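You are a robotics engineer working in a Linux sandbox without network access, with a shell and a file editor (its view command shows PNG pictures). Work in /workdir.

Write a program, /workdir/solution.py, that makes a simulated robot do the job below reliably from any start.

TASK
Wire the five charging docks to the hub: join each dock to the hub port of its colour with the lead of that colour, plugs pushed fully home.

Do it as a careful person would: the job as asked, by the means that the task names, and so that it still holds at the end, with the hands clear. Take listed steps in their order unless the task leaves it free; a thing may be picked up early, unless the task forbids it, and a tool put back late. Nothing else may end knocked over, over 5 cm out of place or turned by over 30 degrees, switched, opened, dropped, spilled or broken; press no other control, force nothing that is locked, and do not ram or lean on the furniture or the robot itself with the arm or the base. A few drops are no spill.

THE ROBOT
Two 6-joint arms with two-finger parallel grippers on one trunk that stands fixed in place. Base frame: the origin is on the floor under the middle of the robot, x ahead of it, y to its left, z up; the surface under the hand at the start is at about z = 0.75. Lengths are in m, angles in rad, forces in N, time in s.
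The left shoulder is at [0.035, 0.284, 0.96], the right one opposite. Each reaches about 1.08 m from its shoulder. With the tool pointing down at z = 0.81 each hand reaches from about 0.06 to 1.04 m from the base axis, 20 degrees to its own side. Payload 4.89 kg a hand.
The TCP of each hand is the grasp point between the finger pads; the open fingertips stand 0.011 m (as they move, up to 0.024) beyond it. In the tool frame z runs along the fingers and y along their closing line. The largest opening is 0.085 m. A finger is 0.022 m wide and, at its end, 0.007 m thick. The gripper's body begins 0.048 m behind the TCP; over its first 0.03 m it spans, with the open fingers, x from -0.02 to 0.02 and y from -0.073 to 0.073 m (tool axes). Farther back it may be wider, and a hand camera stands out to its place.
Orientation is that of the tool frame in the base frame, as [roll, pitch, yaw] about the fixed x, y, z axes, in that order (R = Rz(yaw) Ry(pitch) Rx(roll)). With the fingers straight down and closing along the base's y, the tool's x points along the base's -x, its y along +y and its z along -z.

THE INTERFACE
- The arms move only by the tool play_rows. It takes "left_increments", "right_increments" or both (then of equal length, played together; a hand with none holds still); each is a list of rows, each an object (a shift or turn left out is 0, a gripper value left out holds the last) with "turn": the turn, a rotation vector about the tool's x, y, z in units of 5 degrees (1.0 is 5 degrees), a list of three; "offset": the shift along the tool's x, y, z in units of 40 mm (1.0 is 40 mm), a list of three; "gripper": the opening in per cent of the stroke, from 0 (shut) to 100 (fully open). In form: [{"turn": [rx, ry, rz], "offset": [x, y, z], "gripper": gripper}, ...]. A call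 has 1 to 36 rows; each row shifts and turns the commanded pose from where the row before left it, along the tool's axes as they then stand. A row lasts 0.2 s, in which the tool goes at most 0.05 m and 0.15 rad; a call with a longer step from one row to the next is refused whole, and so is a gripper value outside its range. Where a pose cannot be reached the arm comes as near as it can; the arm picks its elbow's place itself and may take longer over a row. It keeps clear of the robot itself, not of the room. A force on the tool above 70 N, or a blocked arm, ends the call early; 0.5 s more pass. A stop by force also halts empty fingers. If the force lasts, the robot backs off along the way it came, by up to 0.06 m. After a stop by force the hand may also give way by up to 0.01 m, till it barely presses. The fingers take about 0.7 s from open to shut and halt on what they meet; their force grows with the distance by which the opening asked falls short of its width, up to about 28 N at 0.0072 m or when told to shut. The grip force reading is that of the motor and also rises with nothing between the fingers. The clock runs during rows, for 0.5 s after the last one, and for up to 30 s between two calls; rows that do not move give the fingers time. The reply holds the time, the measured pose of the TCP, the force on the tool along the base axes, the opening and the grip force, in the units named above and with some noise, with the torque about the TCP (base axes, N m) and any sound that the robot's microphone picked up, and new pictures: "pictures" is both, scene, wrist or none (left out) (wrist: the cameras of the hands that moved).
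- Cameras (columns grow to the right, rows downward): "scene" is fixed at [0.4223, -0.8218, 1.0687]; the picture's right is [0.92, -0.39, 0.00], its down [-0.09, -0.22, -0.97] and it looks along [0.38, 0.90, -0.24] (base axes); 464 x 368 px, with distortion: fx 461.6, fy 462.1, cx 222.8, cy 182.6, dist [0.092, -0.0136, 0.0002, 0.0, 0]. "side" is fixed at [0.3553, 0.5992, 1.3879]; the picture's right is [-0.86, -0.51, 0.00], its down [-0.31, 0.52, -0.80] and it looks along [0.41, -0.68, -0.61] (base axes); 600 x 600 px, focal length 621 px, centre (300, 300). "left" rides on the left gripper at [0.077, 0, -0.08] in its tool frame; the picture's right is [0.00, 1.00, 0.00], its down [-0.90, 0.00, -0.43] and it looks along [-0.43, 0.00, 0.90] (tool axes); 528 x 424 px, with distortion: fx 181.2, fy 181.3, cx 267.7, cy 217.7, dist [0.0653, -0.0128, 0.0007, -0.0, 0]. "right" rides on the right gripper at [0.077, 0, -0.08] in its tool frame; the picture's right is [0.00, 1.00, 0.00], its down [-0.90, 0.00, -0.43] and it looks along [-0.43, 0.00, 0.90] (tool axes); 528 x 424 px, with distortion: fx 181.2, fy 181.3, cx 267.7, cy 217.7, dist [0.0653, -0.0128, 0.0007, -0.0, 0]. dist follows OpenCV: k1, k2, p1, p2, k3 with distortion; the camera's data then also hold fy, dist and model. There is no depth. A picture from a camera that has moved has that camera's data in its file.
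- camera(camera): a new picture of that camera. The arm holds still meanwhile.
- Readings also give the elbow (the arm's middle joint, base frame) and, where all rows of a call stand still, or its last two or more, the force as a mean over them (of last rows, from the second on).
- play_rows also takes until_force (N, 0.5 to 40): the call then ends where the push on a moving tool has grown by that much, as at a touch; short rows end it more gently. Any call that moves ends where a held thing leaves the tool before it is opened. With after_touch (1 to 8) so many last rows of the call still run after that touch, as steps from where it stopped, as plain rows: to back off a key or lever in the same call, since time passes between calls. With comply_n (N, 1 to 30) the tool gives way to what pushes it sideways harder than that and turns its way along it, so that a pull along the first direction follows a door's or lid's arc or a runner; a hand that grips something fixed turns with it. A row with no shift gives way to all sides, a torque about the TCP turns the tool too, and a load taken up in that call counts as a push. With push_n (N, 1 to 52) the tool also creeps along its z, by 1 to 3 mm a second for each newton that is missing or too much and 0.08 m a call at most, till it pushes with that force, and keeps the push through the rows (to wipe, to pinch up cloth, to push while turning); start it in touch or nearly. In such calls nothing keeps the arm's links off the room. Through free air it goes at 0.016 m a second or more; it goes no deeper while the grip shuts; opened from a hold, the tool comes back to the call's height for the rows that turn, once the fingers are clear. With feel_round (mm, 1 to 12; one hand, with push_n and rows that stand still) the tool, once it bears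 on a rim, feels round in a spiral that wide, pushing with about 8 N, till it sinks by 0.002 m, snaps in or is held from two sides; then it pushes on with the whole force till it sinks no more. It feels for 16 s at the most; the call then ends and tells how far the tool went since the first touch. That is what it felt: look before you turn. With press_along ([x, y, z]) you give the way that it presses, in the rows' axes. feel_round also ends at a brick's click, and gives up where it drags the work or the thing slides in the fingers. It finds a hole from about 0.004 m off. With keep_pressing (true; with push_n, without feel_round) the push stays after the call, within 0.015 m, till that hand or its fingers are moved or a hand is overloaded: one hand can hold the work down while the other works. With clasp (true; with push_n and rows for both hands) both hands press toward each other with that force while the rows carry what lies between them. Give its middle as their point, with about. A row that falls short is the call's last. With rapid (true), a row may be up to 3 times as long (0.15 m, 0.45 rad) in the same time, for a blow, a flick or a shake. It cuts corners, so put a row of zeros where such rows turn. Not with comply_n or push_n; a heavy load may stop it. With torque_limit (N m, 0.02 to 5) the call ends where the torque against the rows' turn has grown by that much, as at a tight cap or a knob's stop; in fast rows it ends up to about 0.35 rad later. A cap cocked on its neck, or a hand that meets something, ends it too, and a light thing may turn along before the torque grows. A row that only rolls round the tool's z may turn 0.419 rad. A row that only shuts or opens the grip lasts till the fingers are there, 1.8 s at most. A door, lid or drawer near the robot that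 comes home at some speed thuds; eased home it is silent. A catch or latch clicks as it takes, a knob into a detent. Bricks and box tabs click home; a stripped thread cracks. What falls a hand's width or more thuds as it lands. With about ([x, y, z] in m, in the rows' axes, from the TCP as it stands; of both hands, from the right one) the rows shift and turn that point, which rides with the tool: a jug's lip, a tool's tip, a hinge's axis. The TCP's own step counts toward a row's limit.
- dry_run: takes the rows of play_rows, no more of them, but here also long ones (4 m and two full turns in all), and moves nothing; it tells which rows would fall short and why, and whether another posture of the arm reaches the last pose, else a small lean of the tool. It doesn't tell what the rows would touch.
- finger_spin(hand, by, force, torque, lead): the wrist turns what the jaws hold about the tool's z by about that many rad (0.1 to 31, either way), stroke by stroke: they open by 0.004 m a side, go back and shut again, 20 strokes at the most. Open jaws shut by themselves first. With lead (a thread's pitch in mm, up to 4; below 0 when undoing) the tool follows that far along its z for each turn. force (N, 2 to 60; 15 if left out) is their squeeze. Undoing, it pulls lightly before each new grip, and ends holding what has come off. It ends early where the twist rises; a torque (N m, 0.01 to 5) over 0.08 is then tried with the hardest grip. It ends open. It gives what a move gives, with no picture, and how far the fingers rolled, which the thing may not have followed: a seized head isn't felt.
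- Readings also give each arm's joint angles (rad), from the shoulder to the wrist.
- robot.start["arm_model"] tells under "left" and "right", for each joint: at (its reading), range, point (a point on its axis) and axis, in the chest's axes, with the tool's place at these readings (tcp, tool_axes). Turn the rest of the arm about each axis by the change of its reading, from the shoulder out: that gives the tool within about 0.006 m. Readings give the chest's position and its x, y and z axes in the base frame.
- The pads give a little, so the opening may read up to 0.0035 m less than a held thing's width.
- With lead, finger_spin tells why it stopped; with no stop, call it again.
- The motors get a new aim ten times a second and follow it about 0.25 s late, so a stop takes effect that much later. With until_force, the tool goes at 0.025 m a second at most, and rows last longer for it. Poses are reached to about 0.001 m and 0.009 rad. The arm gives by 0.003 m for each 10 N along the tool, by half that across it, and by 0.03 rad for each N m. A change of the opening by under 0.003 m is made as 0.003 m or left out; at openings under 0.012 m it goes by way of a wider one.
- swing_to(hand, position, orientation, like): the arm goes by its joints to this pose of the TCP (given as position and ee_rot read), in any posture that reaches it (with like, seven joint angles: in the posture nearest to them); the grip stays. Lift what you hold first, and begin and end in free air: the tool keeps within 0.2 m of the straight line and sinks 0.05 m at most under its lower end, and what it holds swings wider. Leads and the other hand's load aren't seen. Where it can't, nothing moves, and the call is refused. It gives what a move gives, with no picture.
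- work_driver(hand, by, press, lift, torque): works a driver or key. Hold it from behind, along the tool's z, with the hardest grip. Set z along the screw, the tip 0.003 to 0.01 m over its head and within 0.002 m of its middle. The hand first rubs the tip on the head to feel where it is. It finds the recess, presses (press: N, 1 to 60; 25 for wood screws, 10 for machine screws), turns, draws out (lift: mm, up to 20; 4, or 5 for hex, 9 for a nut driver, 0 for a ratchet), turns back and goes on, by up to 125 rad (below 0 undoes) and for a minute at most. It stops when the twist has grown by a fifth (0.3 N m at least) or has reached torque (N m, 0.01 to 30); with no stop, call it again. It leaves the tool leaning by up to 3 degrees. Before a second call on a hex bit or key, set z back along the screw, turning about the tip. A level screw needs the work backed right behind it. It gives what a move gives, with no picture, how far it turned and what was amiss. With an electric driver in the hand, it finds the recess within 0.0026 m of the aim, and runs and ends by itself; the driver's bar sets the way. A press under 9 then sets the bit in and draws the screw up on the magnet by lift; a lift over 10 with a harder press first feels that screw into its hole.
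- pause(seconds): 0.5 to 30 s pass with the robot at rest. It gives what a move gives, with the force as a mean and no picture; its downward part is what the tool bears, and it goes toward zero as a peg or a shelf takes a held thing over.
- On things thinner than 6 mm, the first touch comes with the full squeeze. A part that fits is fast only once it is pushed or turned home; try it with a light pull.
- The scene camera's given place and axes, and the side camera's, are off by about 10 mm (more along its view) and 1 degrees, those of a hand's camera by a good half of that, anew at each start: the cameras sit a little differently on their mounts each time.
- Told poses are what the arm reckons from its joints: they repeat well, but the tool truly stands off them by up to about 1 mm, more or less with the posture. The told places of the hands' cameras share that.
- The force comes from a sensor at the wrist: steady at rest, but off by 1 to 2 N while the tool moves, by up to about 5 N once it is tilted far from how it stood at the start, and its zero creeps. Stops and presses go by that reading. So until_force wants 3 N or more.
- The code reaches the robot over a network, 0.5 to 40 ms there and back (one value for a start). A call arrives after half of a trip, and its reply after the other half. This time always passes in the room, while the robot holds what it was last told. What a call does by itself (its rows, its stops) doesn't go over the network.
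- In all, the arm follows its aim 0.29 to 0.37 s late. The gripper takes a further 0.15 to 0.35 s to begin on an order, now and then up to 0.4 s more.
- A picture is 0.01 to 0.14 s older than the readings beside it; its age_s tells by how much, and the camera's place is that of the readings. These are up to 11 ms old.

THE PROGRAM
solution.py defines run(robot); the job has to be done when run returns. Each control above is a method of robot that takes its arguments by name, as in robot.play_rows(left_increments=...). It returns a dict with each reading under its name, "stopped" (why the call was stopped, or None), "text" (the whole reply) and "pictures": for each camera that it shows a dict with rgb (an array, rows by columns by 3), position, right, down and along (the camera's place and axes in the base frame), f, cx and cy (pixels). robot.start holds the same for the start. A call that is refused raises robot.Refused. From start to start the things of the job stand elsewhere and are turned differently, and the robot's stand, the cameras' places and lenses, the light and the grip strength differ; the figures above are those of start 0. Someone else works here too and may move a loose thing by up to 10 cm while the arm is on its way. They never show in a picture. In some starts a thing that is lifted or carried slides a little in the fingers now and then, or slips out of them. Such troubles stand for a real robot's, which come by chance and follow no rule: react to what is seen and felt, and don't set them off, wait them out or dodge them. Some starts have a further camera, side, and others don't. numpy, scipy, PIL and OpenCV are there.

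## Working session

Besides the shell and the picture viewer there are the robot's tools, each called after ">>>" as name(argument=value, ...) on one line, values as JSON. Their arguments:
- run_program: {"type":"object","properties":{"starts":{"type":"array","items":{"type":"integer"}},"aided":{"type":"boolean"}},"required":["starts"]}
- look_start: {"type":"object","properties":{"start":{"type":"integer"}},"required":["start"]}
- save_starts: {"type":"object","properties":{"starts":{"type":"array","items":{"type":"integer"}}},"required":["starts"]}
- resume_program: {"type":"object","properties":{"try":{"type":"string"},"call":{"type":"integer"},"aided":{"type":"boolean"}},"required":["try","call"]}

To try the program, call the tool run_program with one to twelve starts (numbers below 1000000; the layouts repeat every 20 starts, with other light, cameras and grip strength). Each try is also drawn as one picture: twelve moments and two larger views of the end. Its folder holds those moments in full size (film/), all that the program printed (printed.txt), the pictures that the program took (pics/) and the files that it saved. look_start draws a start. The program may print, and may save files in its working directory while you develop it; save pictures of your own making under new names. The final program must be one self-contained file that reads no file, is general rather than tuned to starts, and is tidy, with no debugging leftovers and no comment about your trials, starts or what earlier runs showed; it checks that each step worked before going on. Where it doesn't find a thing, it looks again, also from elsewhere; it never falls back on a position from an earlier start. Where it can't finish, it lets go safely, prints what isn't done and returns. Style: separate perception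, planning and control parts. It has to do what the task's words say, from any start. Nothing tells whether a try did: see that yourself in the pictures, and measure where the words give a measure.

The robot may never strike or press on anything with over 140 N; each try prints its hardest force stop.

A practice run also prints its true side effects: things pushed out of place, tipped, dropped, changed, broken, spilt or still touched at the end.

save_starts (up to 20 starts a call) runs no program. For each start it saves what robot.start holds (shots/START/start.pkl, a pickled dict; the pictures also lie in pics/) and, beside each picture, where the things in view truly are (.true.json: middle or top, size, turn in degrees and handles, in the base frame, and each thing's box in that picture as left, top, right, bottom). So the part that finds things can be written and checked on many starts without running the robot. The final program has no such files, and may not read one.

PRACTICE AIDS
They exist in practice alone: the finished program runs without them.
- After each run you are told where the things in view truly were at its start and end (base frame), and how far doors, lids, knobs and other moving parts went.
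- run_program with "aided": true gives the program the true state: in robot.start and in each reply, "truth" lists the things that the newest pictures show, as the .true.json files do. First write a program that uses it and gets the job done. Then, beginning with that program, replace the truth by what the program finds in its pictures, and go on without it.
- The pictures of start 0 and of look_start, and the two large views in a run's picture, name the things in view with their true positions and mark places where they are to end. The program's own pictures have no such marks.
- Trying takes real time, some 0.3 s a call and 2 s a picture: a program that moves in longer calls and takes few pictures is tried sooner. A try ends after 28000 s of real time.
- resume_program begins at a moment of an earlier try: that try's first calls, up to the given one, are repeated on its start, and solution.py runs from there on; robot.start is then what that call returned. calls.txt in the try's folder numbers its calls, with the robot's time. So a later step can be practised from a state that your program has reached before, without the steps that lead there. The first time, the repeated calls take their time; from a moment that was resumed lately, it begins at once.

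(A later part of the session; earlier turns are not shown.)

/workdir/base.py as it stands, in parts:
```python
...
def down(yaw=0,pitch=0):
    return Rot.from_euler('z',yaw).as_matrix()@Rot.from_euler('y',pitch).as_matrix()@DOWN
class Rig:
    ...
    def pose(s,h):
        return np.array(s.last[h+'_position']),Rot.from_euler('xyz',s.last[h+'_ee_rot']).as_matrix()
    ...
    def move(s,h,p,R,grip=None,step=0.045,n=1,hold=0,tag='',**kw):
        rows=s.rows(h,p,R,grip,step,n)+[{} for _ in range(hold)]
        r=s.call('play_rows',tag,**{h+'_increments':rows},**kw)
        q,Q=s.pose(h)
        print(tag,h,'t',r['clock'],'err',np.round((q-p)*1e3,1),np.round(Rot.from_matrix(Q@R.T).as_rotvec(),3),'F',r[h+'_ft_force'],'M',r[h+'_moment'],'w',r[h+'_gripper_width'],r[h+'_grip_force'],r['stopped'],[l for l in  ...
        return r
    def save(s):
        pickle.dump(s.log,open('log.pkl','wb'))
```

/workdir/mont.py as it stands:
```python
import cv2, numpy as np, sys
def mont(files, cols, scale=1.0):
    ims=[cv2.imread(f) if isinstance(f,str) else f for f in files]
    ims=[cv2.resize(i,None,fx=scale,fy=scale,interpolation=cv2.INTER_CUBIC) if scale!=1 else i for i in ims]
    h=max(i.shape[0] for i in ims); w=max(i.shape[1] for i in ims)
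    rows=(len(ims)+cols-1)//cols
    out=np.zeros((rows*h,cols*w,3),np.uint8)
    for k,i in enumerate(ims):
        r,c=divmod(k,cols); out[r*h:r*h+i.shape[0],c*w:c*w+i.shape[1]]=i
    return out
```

>>> run_program(starts=[0,2,8,13], aided=true)

```text
start 0: the program ran to its end; ended at 48 s after 24 calls; force stops 0; side effects: none; picture: runs/003_start0/film.png
truly, at the start (base frame, m): blue charging lead middle [0.61, 0.292, 0.752]; wide blue plug middle [0.721, 0.231, 0.754], turned -103.0 degrees; small blue plug middle [0.736, 0.299, 0.754], turned -103.0 degrees; red charging lead middle [0.663, 0.085, 0.752]; wide red plug middle [0.786, 0.053, 0.754], turned -89.0 degrees; small red plug middle [0.783, 0.122, 0.754], turned -89.0 degrees; orange charging lead middle [0.71, -0.045, 0.753]; wide orange plug middle [0.833, -0.006, 0.754], turned -86.0 degrees; small orange plug middle [0.829, -0.074, 0.754], turned -90.0 degrees; yellow charging lead middle [0.729, -0.128, 0.753]; wide yellow plug middle [0.84, -0.194, 0.754], turned -105.0 degrees; small yellow plug middle [0.852, -0.126, 0.754], turned -100.0 degrees; green charging lead middle [0.667, -0.372, 0.752]; wide green plug middle [0.741, -0.268, 0.754], turned -51.0 degrees; small green plug middle [0.784, -0.324, 0.754], turned -51.0 degrees; docked smartwatch middle [0.948, -0.355, 0.814], turned -90.0 degrees
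truly, at the end (base frame, m): blue charging lead middle [0.61, 0.292, 0.752]; wide blue plug middle [0.721, 0.231, 0.754], turned -103.0 degrees; small blue plug middle [0.736, 0.299, 0.754], turned -103.0 degrees; red charging lead middle [0.663, 0.085, 0.752]; wide red plug middle [0.786, 0.053, 0.754], turned -89.0 degrees; small red plug middle [0.783, 0.122, 0.754], turned -89.0 degrees; orange charging lead middle [0.71, -0.045, 0.753]; wide orange plug middle [0.833, -0.006, 0.754], turned -86.0 degrees; small orange plug middle [0.829, -0.074, 0.754], turned -90.0 degrees; yellow charging lead middle [0.729, -0.128, 0.753]; wide yellow plug middle [0.84, -0.194, 0.754], turned -105.0 degrees; small yellow plug middle [0.852, -0.126, 0.754], turned -100.0 degrees; green charging lead middle [0.667, -0.372, 0.752]; wide green plug middle [0.741, -0.268, 0.754], turned -51.0 degrees; small green plug middle [0.784, -0.324, 0.754], turned -51.0 degrees; docked smartwatch middle [0.948, -0.355, 0.814], turned -90.0 degrees
16, -2.618]"]
leftpark left t 24.8 err [ 2.7 -0.2  2.5] [ 0.002  0.003 -0.   ] F [-0.5, 0.3, 0.3] M [-0.05, -0.08, -0.01] w 0.0851 0.1 None ["left joints allow a turn about the tool's z of: [2.967, -3.142]"]
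right right t 27.1 err [-0.4  0.8 -0.1] [-0.002  0.004  0.001] F [0.5, -0.3, 0.7] M [0.02, 0.06, -0.01] w 0.0851 0.0 None ["right joints allow a turn about the tool's z of: [2.793, -3.142]"]
right right t 28.8 err [ 0.5 -0.5  0.4] [ 0.004 -0.005 -0.001] F [-0.8, 0.7, 1.0] M [-0.1, -0.13, 0.01] w 0.0851 0.0 None ["right joints allow a turn about the tool's z of: [2.967, -2.967]"]
right right t 30.4 err [-0.2  0.5 -0.7] [-0.002 -0.004 -0.001] F [-0.1, 0.3, -0.3] M [-0.07, -0.05, -0.01] w 0.0851 0.0 None ["right joints allow a turn about the tool's z of: [2.793, -3.142]"]
right right t 32.3 err [-0.1 -0.5  0. ] [-0.002  0.005  0.001] F [0.0, 0.5, 1.1] M [-0.08, -0.02, -0.02] w 0.0851 0.1 None ["right joints allow a turn about the tool's z of: [3.491, -2.443]"]
right right t 35.0 err [0.  0.4 0. ] [0.002 0.001 0.003] F [0.0, 0.7, 0.7] M [-0.11, -0.03, 0.01] w 0.0851 0.0 None ["right joints allow a turn about the tool's z of: [2.269, -3.665]"]
right right t 37.1 err [-0.1 -0.6  0.2] [ 0.001 -0.003 -0.003] F [-1.1, 1.3, 0.8] M [-0.19, -0.11, -0.08] w 0.0851 0.1 None ["right joints allow a turn about the tool's z of: [2.793, -3.142]"]
right right t 39.2 err [1.  0.4 0.5] [-0.001  0.007 -0.001] F [-0.2, 0.0, 0.7] M [0.01, -0.07, -0.01] w 0.0851 0.0 None ["right joints allow a turn about the tool's z of: [2.967, -3.142]"]
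right right t 40.9 err [ 0.1 -0.1 -0.5] [-0.    -0.001  0.002] F [-1.2, -0.2, 0.6] M [-0.03, -0.18, -0.07] w 0.0851 0.1 None ["right joints allow a turn about the tool's z of: [2.967, -2.967]"]
right right t 43.0 err [0.1 0.3 0.4] [ 0.002 -0.004 -0.   ] F [0.3, 0.8, 0.7] M [-0.09, 0.05, -0.03] w 0.0851 0.1 None ["right joints allow a turn about the tool's z of: [2.793, -3.142]"]
right right t 44.5 err [-0.6 -0.5 -0.1] [-0.004  0.003 -0.002] F [-0.4, -0.4, 0.9] M [0.02, -0.09, 0.01] w 0.0851 0.1 None ["right joints allow a turn about the tool's z of: [2.967, -3.142]"]
right right t 45.9 err [-0.2  0.3 -0.3] [ 0.002 -0.    -0.002] F [0.2, -0.6, 0.6] M [0.06, 0.0, 0.0] w 0.0851 0.1 None ["right joints allow a turn about the tool's z of: [2.793, -3.142]"]
rightpark right t 48.2 err [-0.2 -0.9 -1. ] [ 0.002 -0.005 -0.002] F [-0.6, -0.5, 1.3] M [0.04, -0.09, 0.0] w 0.0851 0.0 None ["right joints allow a turn about the tool's z of: [3.142, -2.967]"]

start 2: the program ran to its end; ended at 48 s after 24 calls; force stops 0; side effects: none; picture: runs/003_start2/film.png
truly, at the start (base frame, m): blue charging lead middle [0.589, 0.188, 0.75]; wide blue plug middle [0.691, 0.115, 0.755], turned -110.0 degrees; small blue plug middle [0.715, 0.18, 0.754], turned -109.0 degrees; red charging lead middle [0.712, 0.127, 0.752]; wide red plug middle [0.832, 0.084, 0.754], turned -94.0 degrees; small red plug middle [0.836, 0.154, 0.754], turned -94.0 degrees; orange charging lead middle [0.674, -0.016, 0.752]; wide orange plug middle [0.799, -0.04, 0.754], turned -117.0 degrees; small orange plug middle [0.766, -0.102, 0.754], turned -117.0 degrees; yellow charging lead middle [0.719, -0.186, 0.752]; wide yellow plug middle [0.819, -0.264, 0.754], turned -112.0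 degrees; small yellow plug middle [0.844, -0.198, 0.754], turned -112.0 degrees; green charging lead middle [0.726, -0.43, 0.752]; wide green plug middle [0.807, -0.332, 0.754], turned -56.0 degrees; small green plug middle [0.845, -0.391, 0.754], turned -56.0 degrees; docked smartwatch middle [0.948, -0.265, 0.814], turned -90.0 degrees
truly, at the end (base frame, m): blue charging lead middle [0.589, 0.188, 0.75]; wide blue plug middle [0.691, 0.115, 0.755], turned -110.0 degrees; small blue plug middle [0.715, 0.18, 0.754], turned -109.0 degrees; red charging lead middle [0.712, 0.127, 0.752]; wide red plug middle [0.832, 0.084, 0.754], turned -94.0 degrees; small red plug middle [0.836, 0.154, 0.754], turned -94.0 degrees; orange charging lead middle [0.674, -0.016, 0.752]; wide orange plug middle [0.799, -0.04, 0.754], turned -117.0 degrees; small orange plug middle [0.766, -0.102, 0.754], turned -117.0 degrees; yellow charging lead middle [0.719, -0.186, 0.752]; wide yellow plug middle [0.819, -0.264, 0.754], turned -112.0 degrees; small yellow plug middle [0.844, -0.198, 0.754], turned -112.0 degrees; green charging lead middle [0.726, -0.43, 0.752]; wide green plug middle [0.807, -0.332, 0.754], turned -56.0 degrees; small green plug middle [0.845, -0.391, 0.754], turned -56.0 degrees; docked smartwatch middle [0.948, -0.355, 0.814], turned -90.0 degrees
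's z of: [3.316, -2.618]"]
leftpark left t 23.4 err [-0.1 -0.7  1.2] [-0.002 -0.     0.001] F [0.2, 0.3, 0.1] M [-0.03, 0.02, 0.02] w 0.0851 0.1 None ["left joints allow a turn about the tool's z of: [2.967, -3.142]"]
right right t 25.5 err [-0.1 -1.  -0.5] [0.001 0.    0.002] F [0.0, 0.6, -0.6] M [-0.06, 0.0, 0.0] w 0.0851 0.1 None ["right joints allow a turn about the tool's z of: [2.793, -3.142]"]
right right t 27.1 err [-0.1 -0.3 -0.2] [0.001 0.    0.001] F [0.0, 0.0, -0.6] M [0.02, 0.01, 0.0] w 0.0851 0.1 None ["right joints allow a turn about the tool's z of: [2.967, -2.967]"]
right right t 28.9 err [0.2 0.7 0.4] [0.001 0.    0.002] F [-0.2, -0.5, -0.4] M [0.09, -0.03, 0.0] w 0.0851 0.1 None ["right joints allow a turn about the tool's z of: [2.793, -3.142]"]
right right t 30.7 err [-0.3 -0.3  0.3] [-0.005 -0.001 -0.003] F [0.0, 0.1, -0.7] M [0.0, 0.02, -0.01] w 0.0851 0.0 None ["right joints allow a turn about the tool's z of: [3.491, -2.443]"]
right right t 33.4 err [-0.4 -0.3 -0.2] [0.004 0.003 0.001] F [-0.4, -0.6, -0.4] M [0.12, -0.04, 0.0] w 0.0851 0.1 None ["right joints allow a turn about the tool's z of: [2.269, -3.665]"]
right right t 35.4 err [-0.1 -0.3  0.3] [-0.003 -0.005 -0.003] F [1.3, -0.5, -0.7] M [0.05, 0.12, 0.05] w 0.0851 0.1 None ["right joints allow a turn about the tool's z of: [2.793, -3.142]"]
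right right t 37.4 err [ 0.4  0.  -0.5] [-0.     0.002 -0.003] F [-0.3, 0.2, 0.1] M [-0.01, -0.05, -0.01] w 0.0851 0.0 None ["right joints allow a turn about the tool's z of: [2.967, -3.142]"]
right right t 39.1 err [ 0.3 -0.3  0.9] [-0.     0.001  0.007] F [0.3, 0.6, 0.5] M [-0.08, 0.04, 0.04] w 0.0851 0.0 None ["right joints allow a turn about the tool's z of: [2.967, -2.967]"]
right right t 41.1 err [-0.3  0.7 -0.6] [ 0.002 -0.002 -0.002] F [0.5, -0.4, -1.2] M [-0.01, 0.08, -0.03] w 0.0851 0.0 None ["right joints allow a turn about the tool's z of: [2.793, -3.142]"]
right right t 42.5 err [-0.1 -0.6 -0.2] [-0.006  0.002 -0.004] F [-0.3, -0.1, 0.6] M [0.02, -0.03, 0.01] w 0.0851 0.0 None ["right joints allow a turn about the tool's z of: [2.967, -3.142]"]
right right t 44.8 err [-0.2 -0.3  0.1] [ 0.002 -0.003  0.005] F [0.3, 0.0, -0.1] M [0.01, 0.04, 0.01] w 0.0851 0.0 None ["right joints allow a turn about the tool's z of: [2.793, -3.142]"]
rightpark right t 47.9 err [-0.3 -0.1  0.2] [ 0.002  0.005 -0.002] F [0.3, 0.3, -0.8] M [-0.03, 0.06, -0.01] w 0.0851 0.1 None ["right joints allow a turn about the tool's z of: [3.142, -2.967]"]

start 8: the program ran to its end; ended at 48 s after 24 calls; force stops 0; side effects: none; picture: runs/003_start8/film.png
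truly, at the start (base frame, m): blue charging lead middle [0.73, 0.346, 0.752]; wide blue plug middle [0.837, 0.277, 0.754], turned -107.0 degrees; small blue plug middle [0.856, 0.344, 0.754], turned -107.0 degrees; red charging lead middle [0.645, 0.025, 0.752]; wide red plug middle [0.757, -0.035, 0.754], turned -102.0 degrees; small red plug middle [0.77, 0.034, 0.754], turned -102.0 degrees; orange charging lead middle [0.712, -0.16, 0.753]; wide orange plug middle [0.833, -0.119, 0.754], turned -88.0 degrees; small orange plug middle [0.834, -0.189, 0.754], turned -88.0 degrees; yellow charging lead middle [0.68, -0.204, 0.752]; wide yellow plug middle [0.806, -0.224, 0.754], turned -83.0 degrees; small yellow plug middle [0.796, -0.155, 0.754], turned -83.0 degrees; green charging lead middle [0.675, -0.399, 0.752]; wide green plug middle [0.792, -0.35, 0.754], turned -83.0 degrees; small green plug middle [0.799, -0.42, 0.754], turned -83.0 degrees
truly, at the end (base frame, m): blue charging lead middle [0.73, 0.346, 0.752]; wide blue plug middle [0.837, 0.277, 0.754], turned -107.0 degrees; small blue plug middle [0.856, 0.344, 0.754], turned -107.0 degrees; red charging lead middle [0.645, 0.025, 0.752]; wide red plug middle [0.757, -0.035, 0.754], turned -102.0 degrees; small red plug middle [0.77, 0.034, 0.754], turned -102.0 degrees; orange charging lead middle [0.712, -0.16, 0.753]; wide orange plug middle [0.833, -0.119, 0.754], turned -88.0 degrees; small orange plug middle [0.834, -0.189, 0.754], turned -88.0 degrees; yellow charging lead middle [0.68, -0.204, 0.752]; wide yellow plug middle [0.806, -0.224, 0.754], turned -83.0 degrees; small yellow plug middle [0.796, -0.155, 0.754], turned -83.0 degrees; green charging lead middle [0.675, -0.399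, 0.752]; wide green plug middle [0.792, -0.35, 0.754], turned -83.0 degrees; small green plug middle [0.799, -0.42, 0.754], turned -83.0 degrees; docked smartwatch middle [0.948, -0.355, 0.814], turned -90.0 degrees
316, -2.618]"]
leftpark left t 24.6 err [ 1.1 -0.6  0.2] [-0.002  0.    -0.001] F [-0.4, -0.5, -0.3] M [0.07, -0.05, 0.0] w 0.0851 0.1 None ["left joints allow a turn about the tool's z of: [2.967, -3.142]"]
right right t 27.0 err [-0.1 -0.2 -0.5] [ 0.001 -0.    -0.001] F [-0.1, -0.2, -0.1] M [0.02, -0.01, -0.03] w 0.0851 0.0 None ["right joints allow a turn about the tool's z of: [2.793, -3.142]"]
right right t 28.7 err [ 0.2 -0.1  0.1] [ 0.001 -0.    -0.001] F [0.3, 0.9, 0.2] M [-0.12, 0.03, 0.0] w 0.0851 0.0 None ["right joints allow a turn about the tool's z of: [2.967, -2.967]"]
right right t 30.4 err [-0.8  0.   0.1] [ 0.001 -0.    -0.001] F [-0.1, -0.2, -0.1] M [0.03, -0.03, 0.01] w 0.0851 0.2 None ["right joints allow a turn about the tool's z of: [2.793, -3.142]"]
right right t 32.2 err [ 0.8 -0.2  0.6] [-0.003  0.004  0.003] F [-0.3, 0.7, 0.2] M [-0.1, -0.02, -0.03] w 0.0851 0.1 None ["right joints allow a turn about the tool's z of: [3.491, -2.443]"]
right right t 34.9 err [ 0.   0.5 -0.5] [ 0.001 -0.001 -0.004] F [0.4, 0.7, 0.5] M [-0.11, 0.06, -0.03] w 0.0851 0.0 None ["right joints allow a turn about the tool's z of: [2.269, -3.665]"]
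right right t 37.0 err [ 0.  -0.2  0.3] [ 0.001 -0.005 -0.001] F [-1.7, 0.1, -0.3] M [-0.02, -0.27, -0.04] w 0.0851 0.0 None ["right joints allow a turn about the tool's z of: [2.967, -3.142]"]
right right t 39.0 err [-0.2 -0.5 -0.5] [-0.005 -0.002 -0.   ] F [0.5, -0.3, 0.0] M [0.05, 0.06, -0.03] w 0.0851 0.1 None ["right joints allow a turn about the tool's z of: [2.967, -3.142]"]
right right t 40.7 err [0.5 0.1 0.1] [0.005 0.005 0.007] F [0.6, 0.2, 1.2] M [-0.09, 0.05, 0.03] w 0.0851 0.0 None ["right joints allow a turn about the tool's z of: [2.967, -2.967]"]
right right t 42.7 err [-0.4  0.6  0.4] [ 0.002 -0.006 -0.   ] F [-1.8, -0.1, 0.1] M [0.02, -0.24, 0.1] w 0.0851 0.0 None ["right joints allow a turn about the tool's z of: [2.793, -3.142]"]
right right t 44.2 err [-0.4 -0.2 -0.6] [-0.004  0.007 -0.004] F [0.2, 0.5, 0.3] M [-0.07, 0.02, -0.01] w 0.0851 0.1 None ["right joints allow a turn about the tool's z of: [2.793, -3.142]"]
right right t 45.8 err [0.  0.  0.1] [-0.004 -0.005 -0.004] F [0.2, -0.1, 0.2] M [-0.01, 0.03, -0.01] w 0.0851 0.0 None ["right joints allow a turn about the tool's z of: [2.793, -3.142]"]
rightpark right t 48.1 err [ 0.8 -2.2 -1.5] [ 0.006 -0.002  0.004] F [0.2, 0.7, 0.2] M [-0.14, 0.03, 0.0] w 0.0851 0.2 None ["right joints allow a turn about the tool's z of: [3.142, -2.793]"]

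start 13: the program ran to its end; ended at 47 s after 24 calls; force stops 0; side effects: none; picture: runs/003_start13/film.png
truly, at the start (base frame, m): blue charging lead middle [0.656, 0.261, 0.752]; wide blue plug middle [0.751, 0.177, 0.754], turned -115.0 degrees; small blue plug middle [0.78, 0.241, 0.754], turned -115.0 degrees; red charging lead middle [0.744, 0.125, 0.752]; wide red plug middle [0.866, 0.144, 0.754], turned -70.0 degrees; small red plug middle [0.841, 0.209, 0.754], turned -70.0 degrees; orange charging lead middle [0.72, 0.034, 0.752]; wide orange plug middle [0.836, 0.079, 0.754], turned -75.0 degrees; small orange plug middle [0.845, 0.016, 0.754], turned -84.0 degrees; yellow charging lead middle [0.678, -0.058, 0.752]; wide yellow plug middle [0.786, -0.121, 0.754], turned -108.0 degrees; small yellow plug middle [0.804, -0.057, 0.754], turned -102.0 degrees; green charging lead middle [0.634, -0.352, 0.752]; wide green plug middle [0.746, -0.292, 0.754], turned -78.0 degrees; small green plug middle [0.76, -0.36, 0.754], turned -78.0 degrees
truly, at the end (base frame, m): blue charging lead middle [0.656, 0.261, 0.752]; wide blue plug middle [0.751, 0.177, 0.754], turned -115.0 degrees; small blue plug middle [0.78, 0.241, 0.754], turned -115.0 degrees; red charging lead middle [0.744, 0.125, 0.752]; wide red plug middle [0.866, 0.144, 0.754], turned -70.0 degrees; small red plug middle [0.841, 0.209, 0.754], turned -70.0 degrees; orange charging lead middle [0.72, 0.034, 0.752]; wide orange plug middle [0.836, 0.079, 0.754], turned -75.0 degrees; small orange plug middle [0.845, 0.016, 0.754], turned -84.0 degrees; yellow charging lead middle [0.678, -0.058, 0.752]; wide yellow plug middle [0.786, -0.121, 0.754],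 turned -108.0 degrees; small yellow plug middle [0.804, -0.057, 0.754], turned -102.0 degrees; green charging lead middle [0.634, -0.352, 0.752]; wide green plug middle [0.746, -0.292, 0.754], turned -78.0 degrees; small green plug middle [0.76, -0.36, 0.754], turned -78.0 degrees; docked smartwatch middle [0.948, -0.355, 0.814], turned -90.0 degrees
he tool's z of: [3.316, -2.618]"]
leftpark left t 23.3 err [1.1 0.  0.2] [ 0.002 -0.002 -0.002] F [-0.1, -0.6, 0.5] M [0.1, -0.02, 0.01] w 0.0851 0.0 None ["left joints allow a turn about the tool's z of: [2.967, -3.142]"]
right right t 25.5 err [ 0.3  0.3 -0.3] [-0.001  0.002 -0.   ] F [0.7, -0.4, 0.1] M [0.04, 0.08, -0.03] w 0.0851 0.0 None ["right joints allow a turn about the tool's z of: [2.793, -3.142]"]
right right t 27.1 err [-0.2 -0.4  0.1] [-0.001  0.002 -0.   ] F [1.0, -0.3, 0.2] M [0.02, 0.14, -0.02] w 0.0851 0.0 None ["right joints allow a turn about the tool's z of: [2.967, -2.967]"]
right right t 28.8 err [-0.2 -0.3  0.4] [-0.003  0.002 -0.   ] F [1.2, -0.2, 0.5] M [0.0, 0.16, -0.03] w 0.0851 0.0 None ["right joints allow a turn about the tool's z of: [2.793, -3.142]"]
right right t 30.6 err [0.4 0.2 0. ] [ 0.002 -0.009  0.001] F [0.4, 0.6, 0.0] M [-0.09, 0.06, -0.01] w 0.0851 0.0 None ["right joints allow a turn about the tool's z of: [3.491, -2.443]"]
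right right t 33.2 err [ 0.2  0.3 -0.4] [0.006 0.002 0.003] F [0.7, 0.2, 0.0] M [-0.02, 0.1, -0.01] w 0.0851 0.2 None ["right joints allow a turn about the tool's z of: [2.269, -3.665]"]
right right t 35.3 err [-0.6  0.2  0. ] [-0.005 -0.003 -0.002] F [0.7, 0.2, -0.3] M [-0.01, 0.12, 0.01] w 0.0851 0.0 None ["right joints allow a turn about the tool's z of: [2.793, -3.142]"]
right right t 37.3 err [ 0.3 -0.1  0. ] [-0.002 -0.001 -0.003] F [0.7, -0.5, 0.1] M [0.05, 0.05, -0.06] w 0.0851 0.1 None ["right joints allow a turn about the tool's z of: [2.967, -3.142]"]
right right t 38.9 err [ 0.7 -0.1  0.4] [0.005 0.005 0.008] F [1.4, -0.4, 1.0] M [-0.01, 0.22, 0.07] w 0.0851 0.1 None ["right joints allow a turn about the tool's z of: [2.967, -2.967]"]
right right t 41.0 err [-0.1  0.   0.1] [-0.002 -0.002 -0.001] F [0.0, 0.9, 0.2] M [-0.1, 0.04, -0.01] w 0.0851 0.1 None ["right joints allow a turn about the tool's z of: [2.793, -3.142]"]
right right t 42.4 err [-0.4 -0.4 -0.5] [-0.004  0.002 -0.006] F [0.3, 0.4, 0.0] M [-0.09, 0.05, -0.03] w 0.0851 0.1 None ["right joints allow a turn about the tool's z of: [2.793, -3.142]"]
right right t 44.0 err [-0.2  0.6  0.5] [0.008 0.    0.004] F [1.1, -0.3, 0.6] M [0.03, 0.16, -0.03] w 0.0851 0.1 None ["right joints allow a turn about the tool's z of: [2.793, -3.142]"]
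rightpark right t 47.1 err [0.4 1.2 0.4] [-0.004 -0.     0.004] F [0.8, 0.3, -0.1] M [-0.05, 0.14, 0.0] w 0.0851 0.0 None ["right joints allow a turn about the tool's z of: [3.142, -2.967]"]
```

```bash
cd /workdir; python3 -c "
from mont import *
import pickle
ims=[]
for s in (0,2,8,13):
    L=pickle.load(open(f'runs/003_start{s}/log.pkl','rb'))
    for k,h in ((9,'left'),(10,'left'),(22,'right')):
        ims.append(L[k][1]['pictures'][h]['rgb'][250:390,190:350,::-1])
cv2.imwrite('v/a.png',mont(ims,4,3))
"
```

```text
(no output)
```

View /workdir/v/a.png

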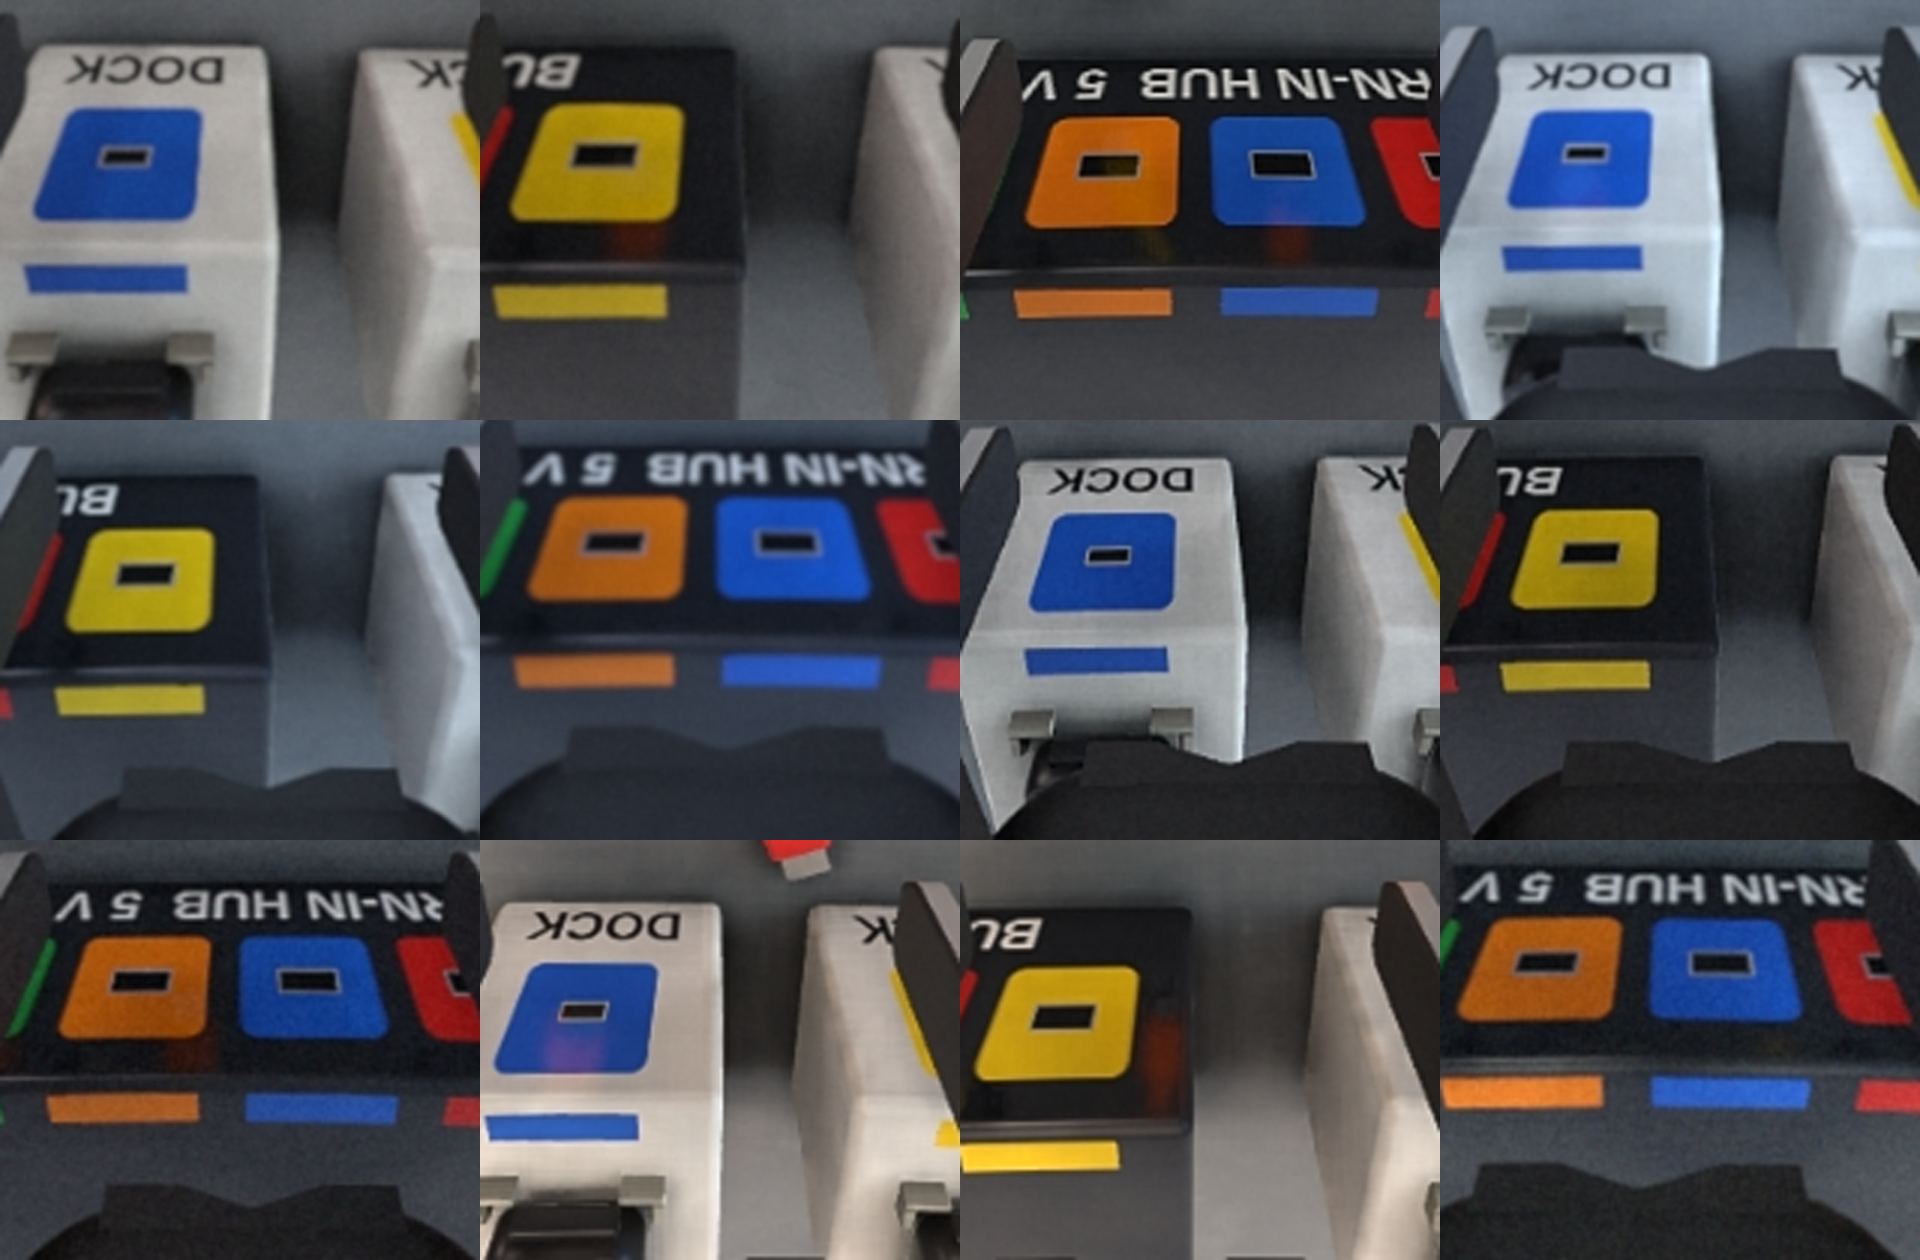

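```bash
cd /workdir; cat > per0.py <<'E'
import numpy as np, cv2, pickle
from scipy import ndimage as ndi
from scipy.optimize import least_squares
from scipy.spatial.transform import Rotation as Rot
HUES={'red':(-25,12),'orange':(12,39),'yellow':(39,75),'green':(90,175),'blue':(195,255)}
class View:
    def __init__(s,pic):
        s.p0=np.array(pic['position'],float)
        R=np.column_stack([pic['right'],pic['down'],pic['along']]); s.R0=Rot.from_matrix(R).as_matrix()
        s.f=np.array([pic['f'],pic.get('fy',pic['f'])]); s.c=np.array([pic['cx'],pic['cy']]); s.dist=np.array(pic.get('dist',np.zeros(5)),float)
        rgb=pic['rgb'].astype(np.float32); s.raw=pic['rgb']
        sub=rgb[::4,::4].reshape(-1,3); top=sub.max(1); grey=sub[(top>45)&(top<230)&(np.ptp(sub,axis=1)<0.35*top)]
        g=np.median(grey/grey.mean(1,keepdims=True),0); s.rgb=(rgb/g).astype(np.float32); s.gain=g
        hsv=cv2.cvtColor(cv2.GaussianBlur(s.rgb,(0,0),0.6),cv2.COLOR_RGB2HSV)
        s.h=np.where(hsv[...,0]>300,hsv[...,0]-360,hsv[...,0]); s.s=hsv[...,1]; s.v=hsv[...,2]
        s.mount(np.zeros(6))
    def mount(s,m):
        s.p=s.p0+s.R0@m[:3]; s.R=s.R0@Rot.from_rotvec(m[3:]).as_matrix()
    def mask(s,c):
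        lo,hi=HUES[c]; return (s.h>=lo)&(s.h<hi)&(s.s>0.42)&(s.s*s.v>30)
    def project(s,P):
        q=(np.asarray(P)-s.p)@s.R; z=np.maximum(q[...,2],1e-3); x=q[...,0]/z; y=q[...,1]/z; r2=np.minimum(x*x+y*y,4.5)
        k1,k2,p1,p2,k3=s.dist; k=1+r2*(k1+r2*(k2+r2*k3))
        return np.stack([x*k+2*p1*x*y+p2*(r2+2*x*x),y*k+p1*(r2+2*y*y)+2*p2*x*y],-1)*s.f+s.c
    def rays(s,uv):
        K=np.array([[s.f[0],0,s.c[0]],[0,s.f[1],s.c[1]],[0,0,1]])
        n=cv2.undistortPoints(np.asarray(uv,float).reshape(-1,1,2),K,s.dist).reshape(-1,2)
        d=np.c_[n,np.ones(len(n))]@s.R.T
        return d/np.linalg.norm(d,axis=1,keepdims=True)
    def onplane(s,uv,axis,val):
        d=s.rays(uv); return s.p+d*((val-s.p[axis])/d[:,axis])[:,None]
def slots(v):
    out=[]
    for c in HUES:
        m=v.mask(c); lab,n=ndi.label(m)
        for i,sl in enumerate(ndi.find_objects(lab)):
            if sl[0].start==0 or sl[1].start==0 or sl[0].stop==m.shape[0] or sl[1].stop==m.shape[1]: continue
            b=lab[sl]==i+1
            if b.sum()<120: continue
            full=ndi.binary_fill_holes(b); hl,k=ndi.label(full&~b)
            if not k: continue
            a=np.bincount(hl.ravel())[1:]; hole=hl==a.argmax()+1
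            frac=a.max()/full.sum()
            if not 0.015<frac<0.25 or a.max()<8: continue
            ch=np.ptp(v.rgb[sl],axis=2); near=ndi.binary_dilation(hole,iterations=2); ring=ndi.binary_dilation(near,iterations=2)&~near&b
            if ring.sum()<5: continue
            w=np.clip((0.85-ch/np.median(ch[ring]))/0.6,0,1)*near
            yy,xx=np.indices(b.shape); uv=np.array([(w*xx).sum(),(w*yy).sum()])/w.sum()+[sl[1].start,sl[0].start]
            cen=np.array([xx[full].mean()+sl[1].start,yy[full].mean()+sl[0].start])
            out.append((c,uv,frac,np.linalg.norm(cen-uv)/np.sqrt(full.sum()),full.sum()))
    return out
E
cat > t1.py <<'E'
from per0 import *
np.set_printoptions(precision=4,suppress=True,linewidth=160)
H=[]
for s in range(20):
    d=pickle.load(open(f'shots/{s}/start.pkl','rb'))
    for h in ('left','right'):
        v=View(d['pictures'][h]); m=(v.s>0.55)&(v.s*v.v>50); m[:150]=0
        H.append(np.histogram(v.h[m],np.arange(-30,270,5))[0])
H=np.array(H).sum(0); print(dict(zip(range(-30,270,5),H.tolist())))
for s in (0,2,8,13):
  L=pickle.load(open(f'runs/003_start{s}/log.pkl','rb'))
  for h in ('left','right'):
    V=[View(r['pictures'][h]) for t,r in L if t==h]
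    obs=[];pts={}
    for i,v in enumerate(V):
        for c,uv,frac,off,area in slots(v):
            if off>0.12: continue
            P=v.onplane([uv],0,0.91)[0]
            if abs(P[2]-0.785)>0.02: continue
            key=[k for k in pts if k[0]==c and abs(pts[k][1]-P[1])<0.04]
            key=key[0] if key else (c,len(pts)); pts.setdefault(key,P); obs.append((i,key,uv))
    keys=list(pts)
    def res(x):
        for v in V: v.mount(x[:6])
        return np.concatenate([V[i].project(x[6+3*keys.index(k):][:3])-uv for i,k,uv in obs]+[x[:3]*10,x[3:6]*10])
    r=least_squares(res,np.r_[np.zeros(6),np.concatenate([pts[k] for k in keys])],loss='soft_l1',f_scale=0.3,x_scale=0.01)
    cov=np.linalg.inv(r.jac.T@r.jac)*r.fun.std()**2
    print(s,h,len(obs),'rms',r.fun[:-6].std().round(3),'mount',r.x[:6]*1e3,'sd',np.sqrt(np.diag(cov))[:9]*1e3)
    for j,k in sorted(enumerate(keys),key=lambda a:r.x[7+3*a[0]]): print('   ',k[0],sum(o[1]==k for o in obs),r.x[6+3*j:9+3*j])
E
python3 t1.py
```

```text
{-30: 0, -25: 2, -20: 6, -15: 11, -10: 46, -5: 4740, 0: 6335, 5: 65, 10: 46, 15: 585, 20: 8283, 25: 8599, 30: 1034, 35: 384, 40: 642, 45: 11464, 50: 1785, 55: 297, 60: 35, 65: 5, 70: 2, 75: 3, 80: 5, 85: 3, 90: 2, 95: 4, 100: 2, 105: 11, 110: 9, 115: 10, 120: 19, 125: 423, 130: 5351, 135: 1174, 140: 19, 145: 0, 150: 0, 155: 0, 160: 0, 165: 0, 170: 0, 175: 0, 180: 0, 185: 0, 190: 0, 195: 0, 200: 0, 205: 0, 210: 0, 215: 34734, 220: 9831, 225: 473, 230: 56, 235: 9, 240: 0, 245: 0, 250: 0, 255: 0, 260: 0}
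0 left 17 rms 0.098 mount [-1.4243  2.8334  8.8782  3.5615 -1.9593 -9.0151] sd [      0.2828       0.1956       0.2189       0.9423       1.4188       0.7796 3729784.8967 5057519.7657 3289978.7502]
    orange 1 [ 0.9092 -0.1377  0.7794]
    blue 2 [ 0.9114 -0.0971  0.7778]
    red 1 [ 0.9222 -0.0717  0.7775]
    yellow 5 [ 0.9    -0.0051  0.7875]
    blue 5 [0.8997 0.0949 0.7876]
    yellow 2 [0.8996 0.1848 0.7879]
    red 1 [0.909  0.2856 0.7836]
0 right 31 rms 0.292 mount [-6.0163 -5.5916  3.452  -8.561  -5.4273  4.9913] sd [0.4253 0.3743 0.3207 1.6644 2.12   1.2288 0.3113 0.2458 0.3284]
    orange 1 [ 0.8983 -0.3547  0.7875]
    green 5 [ 0.8992 -0.2657  0.787 ]
    green 8 [ 0.8994 -0.1658  0.787 ]
    orange 6 [ 0.8999 -0.1255  0.7865]
    blue 7 [ 0.8994 -0.0859  0.7869]
    red 4 [ 0.8995 -0.0463  0.787 ]
2 left 20 rms 0.123 mount [-2.2674 -2.1362 -8.8511  6.5812 -3.8255  0.78  ] sd [0.3298 0.2601 0.3621 1.0814 1.8046 0.8605 0.2983 0.1392 0.4992]
    orange 2 [ 0.8982 -0.1221  0.7912]
    blue 2 [ 0.8926 -0.0778  0.7959]
    red 1 [ 0.88   -0.0243  0.7982]
    yellow 6 [ 0.8999 -0.0047  0.7895]
    blue 5 [0.9001 0.0949 0.7891]
    yellow 3 [0.8997 0.1853 0.7893]
    red 1 [0.9496 0.3267 0.7669]
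2 right 22 rms 0.215 mount [-1.4016  8.7199  2.3274  6.1301 -5.0311 -0.6968] sd [0.3093 0.4281 0.2629 2.2037 1.6584 0.9783 0.2665 0.1797 0.3376]
    green 5 [ 0.8998 -0.2647  0.7888]
    green 6 [ 0.8996 -0.1646  0.7892]
    orange 5 [ 0.8997 -0.125   0.7891]
    blue 5 [ 0.8997 -0.085   0.789 ]
    red 1 [ 0.939  -0.0019  0.7698]
8 left 23 rms 0.087 mount [-2.302   0.7645 -4.9679 -5.0137 -7.0094  9.0811] sd [0.2198 0.178  0.1651 0.7607 1.0822 0.5456 0.2331 0.4426 0.2174]
    green 2 [ 0.8994 -0.1664  0.7881]
    orange 2 [ 0.898  -0.1233  0.7892]
    blue 2 [ 0.8985 -0.0843  0.7888]
    red 2 [ 0.8992 -0.0452  0.7879]
    yellow 7 [ 0.8992 -0.005   0.7882]
    blue 5 [0.8997 0.0949 0.7877]
    yellow 2 [0.8996 0.1848 0.7879]
    red 1 [0.8595 0.2317 0.8062]
8 right 30 rms 0.153 mount [-1.5071 -0.2495 -0.9869 -0.254  -9.0366  2.8763] sd [0.2001 0.2189 0.1633 1.0187 0.9867 0.6737 0.1459 0.1149 0.1894]
    orange 1 [ 1.4844 -0.9606  0.5263]
    green 5 [ 0.9002 -0.2648  0.7876]
    green 8 [ 0.8998 -0.1649  0.7882]
    orange 6 [ 0.8999 -0.1249  0.788 ]
    blue 7 [ 0.8998 -0.0849  0.7881]
    red 3 [ 0.8997 -0.045   0.7881]
13 left 25 rms 0.139 mount [ 4.8094 -3.8818 -0.2414  2.4039 -0.3911 -2.4583] sd [0.257  0.2076 0.1862 0.9853 1.1119 0.6823 0.3955 0.5803 0.3185]
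    green 2 [ 0.8997 -0.1645  0.7893]
    orange 1 [ 0.9043 -0.1303  0.7851]
    blue 3 [ 0.8994 -0.0843  0.7892]
    red 3 [ 0.8998 -0.0449  0.7889]
    yellow 6 [ 0.9    -0.0049  0.7889]
    blue 5 [0.9005 0.0948 0.7886]
    yellow 4 [0.9001 0.1846 0.7887]
    red 1 [0.9096 0.2841 0.7851]
13 right 25 rms 0.116 mount [ 2.406   6.0935  4.1287  0.3606 -0.3378 -8.6531] sd [0.1526 0.1695 0.1298 0.8329 0.8298 0.4812 0.1207 0.0893 0.1603]
    orange 1 [ 0.9188 -0.3761  0.7785]
    green 5 [ 0.8996 -0.2648  0.788 ]
    green 6 [ 0.8997 -0.165   0.788 ]
    orange 6 [ 0.8998 -0.125   0.7881]
    blue 6 [ 0.8997 -0.0852  0.7882]
    red 1 [ 0.9188 -0.0211  0.7795]/workdir/t1.py:28: RuntimeWarning: invalid value encountered in sqrt
  print(s,h,len(obs),'rms',r.fun[:-6].std().round(3),'mount',r.x[:6]*1e3,'sd',np.sqrt(np.diag(cov))[:9]*1e3)
```

```bash
cd /workdir; python3 - <<'E'
s=open('base.py').read()
s=s.replace("""        print(tag,h,'t',r['clock'],'err',np.round((q-p)*1e3,1),np.round(Rot.from_matrix(Q@R.T).as_rotvec(),3),'F',r[h+'_ft_force'],'M',r[h+'_moment'],'w',r[h+'_gripper_width'],r[h+'_grip_force'],r['stopped'],[l for l in r['text'].split('\\n') if not l.startswith(('left_','right_','chest','clock'))])""",
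"""        print(tag,h[0],r['clock'],'p',np.round(q*1e3,1),np.round(Rot.from_matrix(Q@R.T).as_rotvec()*1e3).astype(int),'F',r[h+'_ft_force'],'M',r[h+'_moment'],'w',r[h+'_gripper_width'],r[h+'_grip_force'],r['stopped'] or '',[l for l in r['text'].split('\\n') if not l.startswith(('left_','right_','chest','clock','left joints','right joints'))] or '',file=LOG,flush=True)""")
s=s.replace("DOWN=np","LOG=open('log.txt','w')\nDOWN=np",1)
open('base.py','w').write(s)
E
cat base.py > solution.py; cat >> solution.py <<'E'
def run(robot):
    g=Rig(robot)
    T={t['name']:t for t in robot.start['truth']}
    for h,name,py in (('left','small red plug',0.275),('right','wide green plug',-0.165)):
        t=T[name]; yaw=np.radians(t['yaw']+90); c=np.array(t['centre']); R=down(yaw); d=np.array([np.cos(yaw),np.sin(yaw),0])
        c=c-0.002*d
        g.move(h,[c[0],c[1],0.81],R,grip=0.026,hold=2,pictures='wrist',tag='above')
        g.move(h,[c[0],c[1],0.78],R,tag='low')
        g.move(h,[c[0],c[1],0.77],R,step=0.001,until_force=4,tag='touch')
        p,_=g.pose(h); p[:2]=c[:2]; p[2]+=0.0012
        g.move(h,p,R,hold=1,pictures='wrist',tag='up')
        g.move(h,p,R,grip=0,hold=4,pictures='wrist',tag='grip')
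        dz=p[2]-0.754
        g.move(h,p+[0,0,0.045],R,pictures='both',tag='lift')
        g.move(h,[0.86,py,0.788+dz+0.01],down(),step=0.03,pictures='both',tag='carry')
        g.move(h,[0.87,py,0.788+dz],down(),hold=1,pictures='wrist',tag='near')
        x=0.873
        for k in range(22):
            r=g.move(h,[x,py,0.788+dz],down(),hold=2,pictures='wrist' if k%4==0 else 'none',tag='step%.1f'%(x*1e3))
            x+=0.001
            if r[h+'_ft_force'][0]<-30: break
        g.move(h,g.pose(h)[0],down(),grip=0.026,hold=3,pictures='wrist',tag='open')
        g.move(h,g.pose(h)[0]+[0,0,0.05],down(),grip=0.026,pictures='both',tag='away')
        g.move(h,[0.75,0.3 if h=='left' else -0.3,0.92],down(),grip=0.085,pictures='both',tag='park')
    g.save()
E
```

```text
(no output)
```

>>> run_program(starts=[0], aided=true)

```text
start 0: the program ran to its end; ended at 79 s after 55 calls; force stops 0; side effects: none; picture: runs/004_start0/film.png
truly, at the start (base frame, m): blue charging lead middle [0.61, 0.292, 0.752]; wide blue plug middle [0.721, 0.231, 0.754], turned -103.0 degrees; small blue plug middle [0.736, 0.299, 0.754], turned -103.0 degrees; red charging lead middle [0.663, 0.085, 0.752]; wide red plug middle [0.786, 0.053, 0.754], turned -89.0 degrees; small red plug middle [0.783, 0.122, 0.754], turned -89.0 degrees; orange charging lead middle [0.71, -0.045, 0.753]; wide orange plug middle [0.833, -0.006, 0.754], turned -86.0 degrees; small orange plug middle [0.829, -0.074, 0.754], turned -90.0 degrees; yellow charging lead middle [0.729, -0.128, 0.753]; wide yellow plug middle [0.84, -0.194, 0.754], turned -105.0 degrees; small yellow plug middle [0.852, -0.126, 0.754], turned -100.0 degrees; green charging lead middle [0.667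, -0.372, 0.752]; wide green plug middle [0.741, -0.268, 0.754], turned -51.0 degrees; small green plug middle [0.784, -0.324, 0.754], turned -51.0 degrees; docked smartwatch middle [0.948, -0.355, 0.814], turned -90.0 degrees
truly, at the end (base frame, m): blue charging lead middle [0.61, 0.292, 0.752]; wide blue plug middle [0.721, 0.231, 0.754], turned -103.0 degrees; small blue plug middle [0.736, 0.299, 0.754], turned -103.0 degrees; red charging lead middle [0.735, 0.2, 0.762]; wide red plug middle [0.789, 0.054, 0.754], turned -122.0 degrees; small red plug middle [0.886, 0.275, 0.788], turned -90.0 degrees; orange charging lead middle [0.71, -0.045, 0.753]; wide orange plug middle [0.833, -0.006, 0.754], turned -86.0 degrees; small orange plug middle [0.829, -0.074, 0.754], turned -90.0 degrees; yellow charging lead middle [0.729, -0.128, 0.753]; wide yellow plug middle [0.84, -0.194, 0.754], turned -105.0 degrees; small yellow plug middle [0.852, -0.126, 0.754], turned -100.0 degrees; green charging lead middle [0.73, -0.211, 0.761]; wide green plug middle [0.887, -0.165, 0.788], turned -90.0 degrees; small green plug middle [0.79, -0.323, 0.754], turned -105.0 degrees; docked smartwatch middle [0.948, 0.275, 0.814], turned -90.0 degrees
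```

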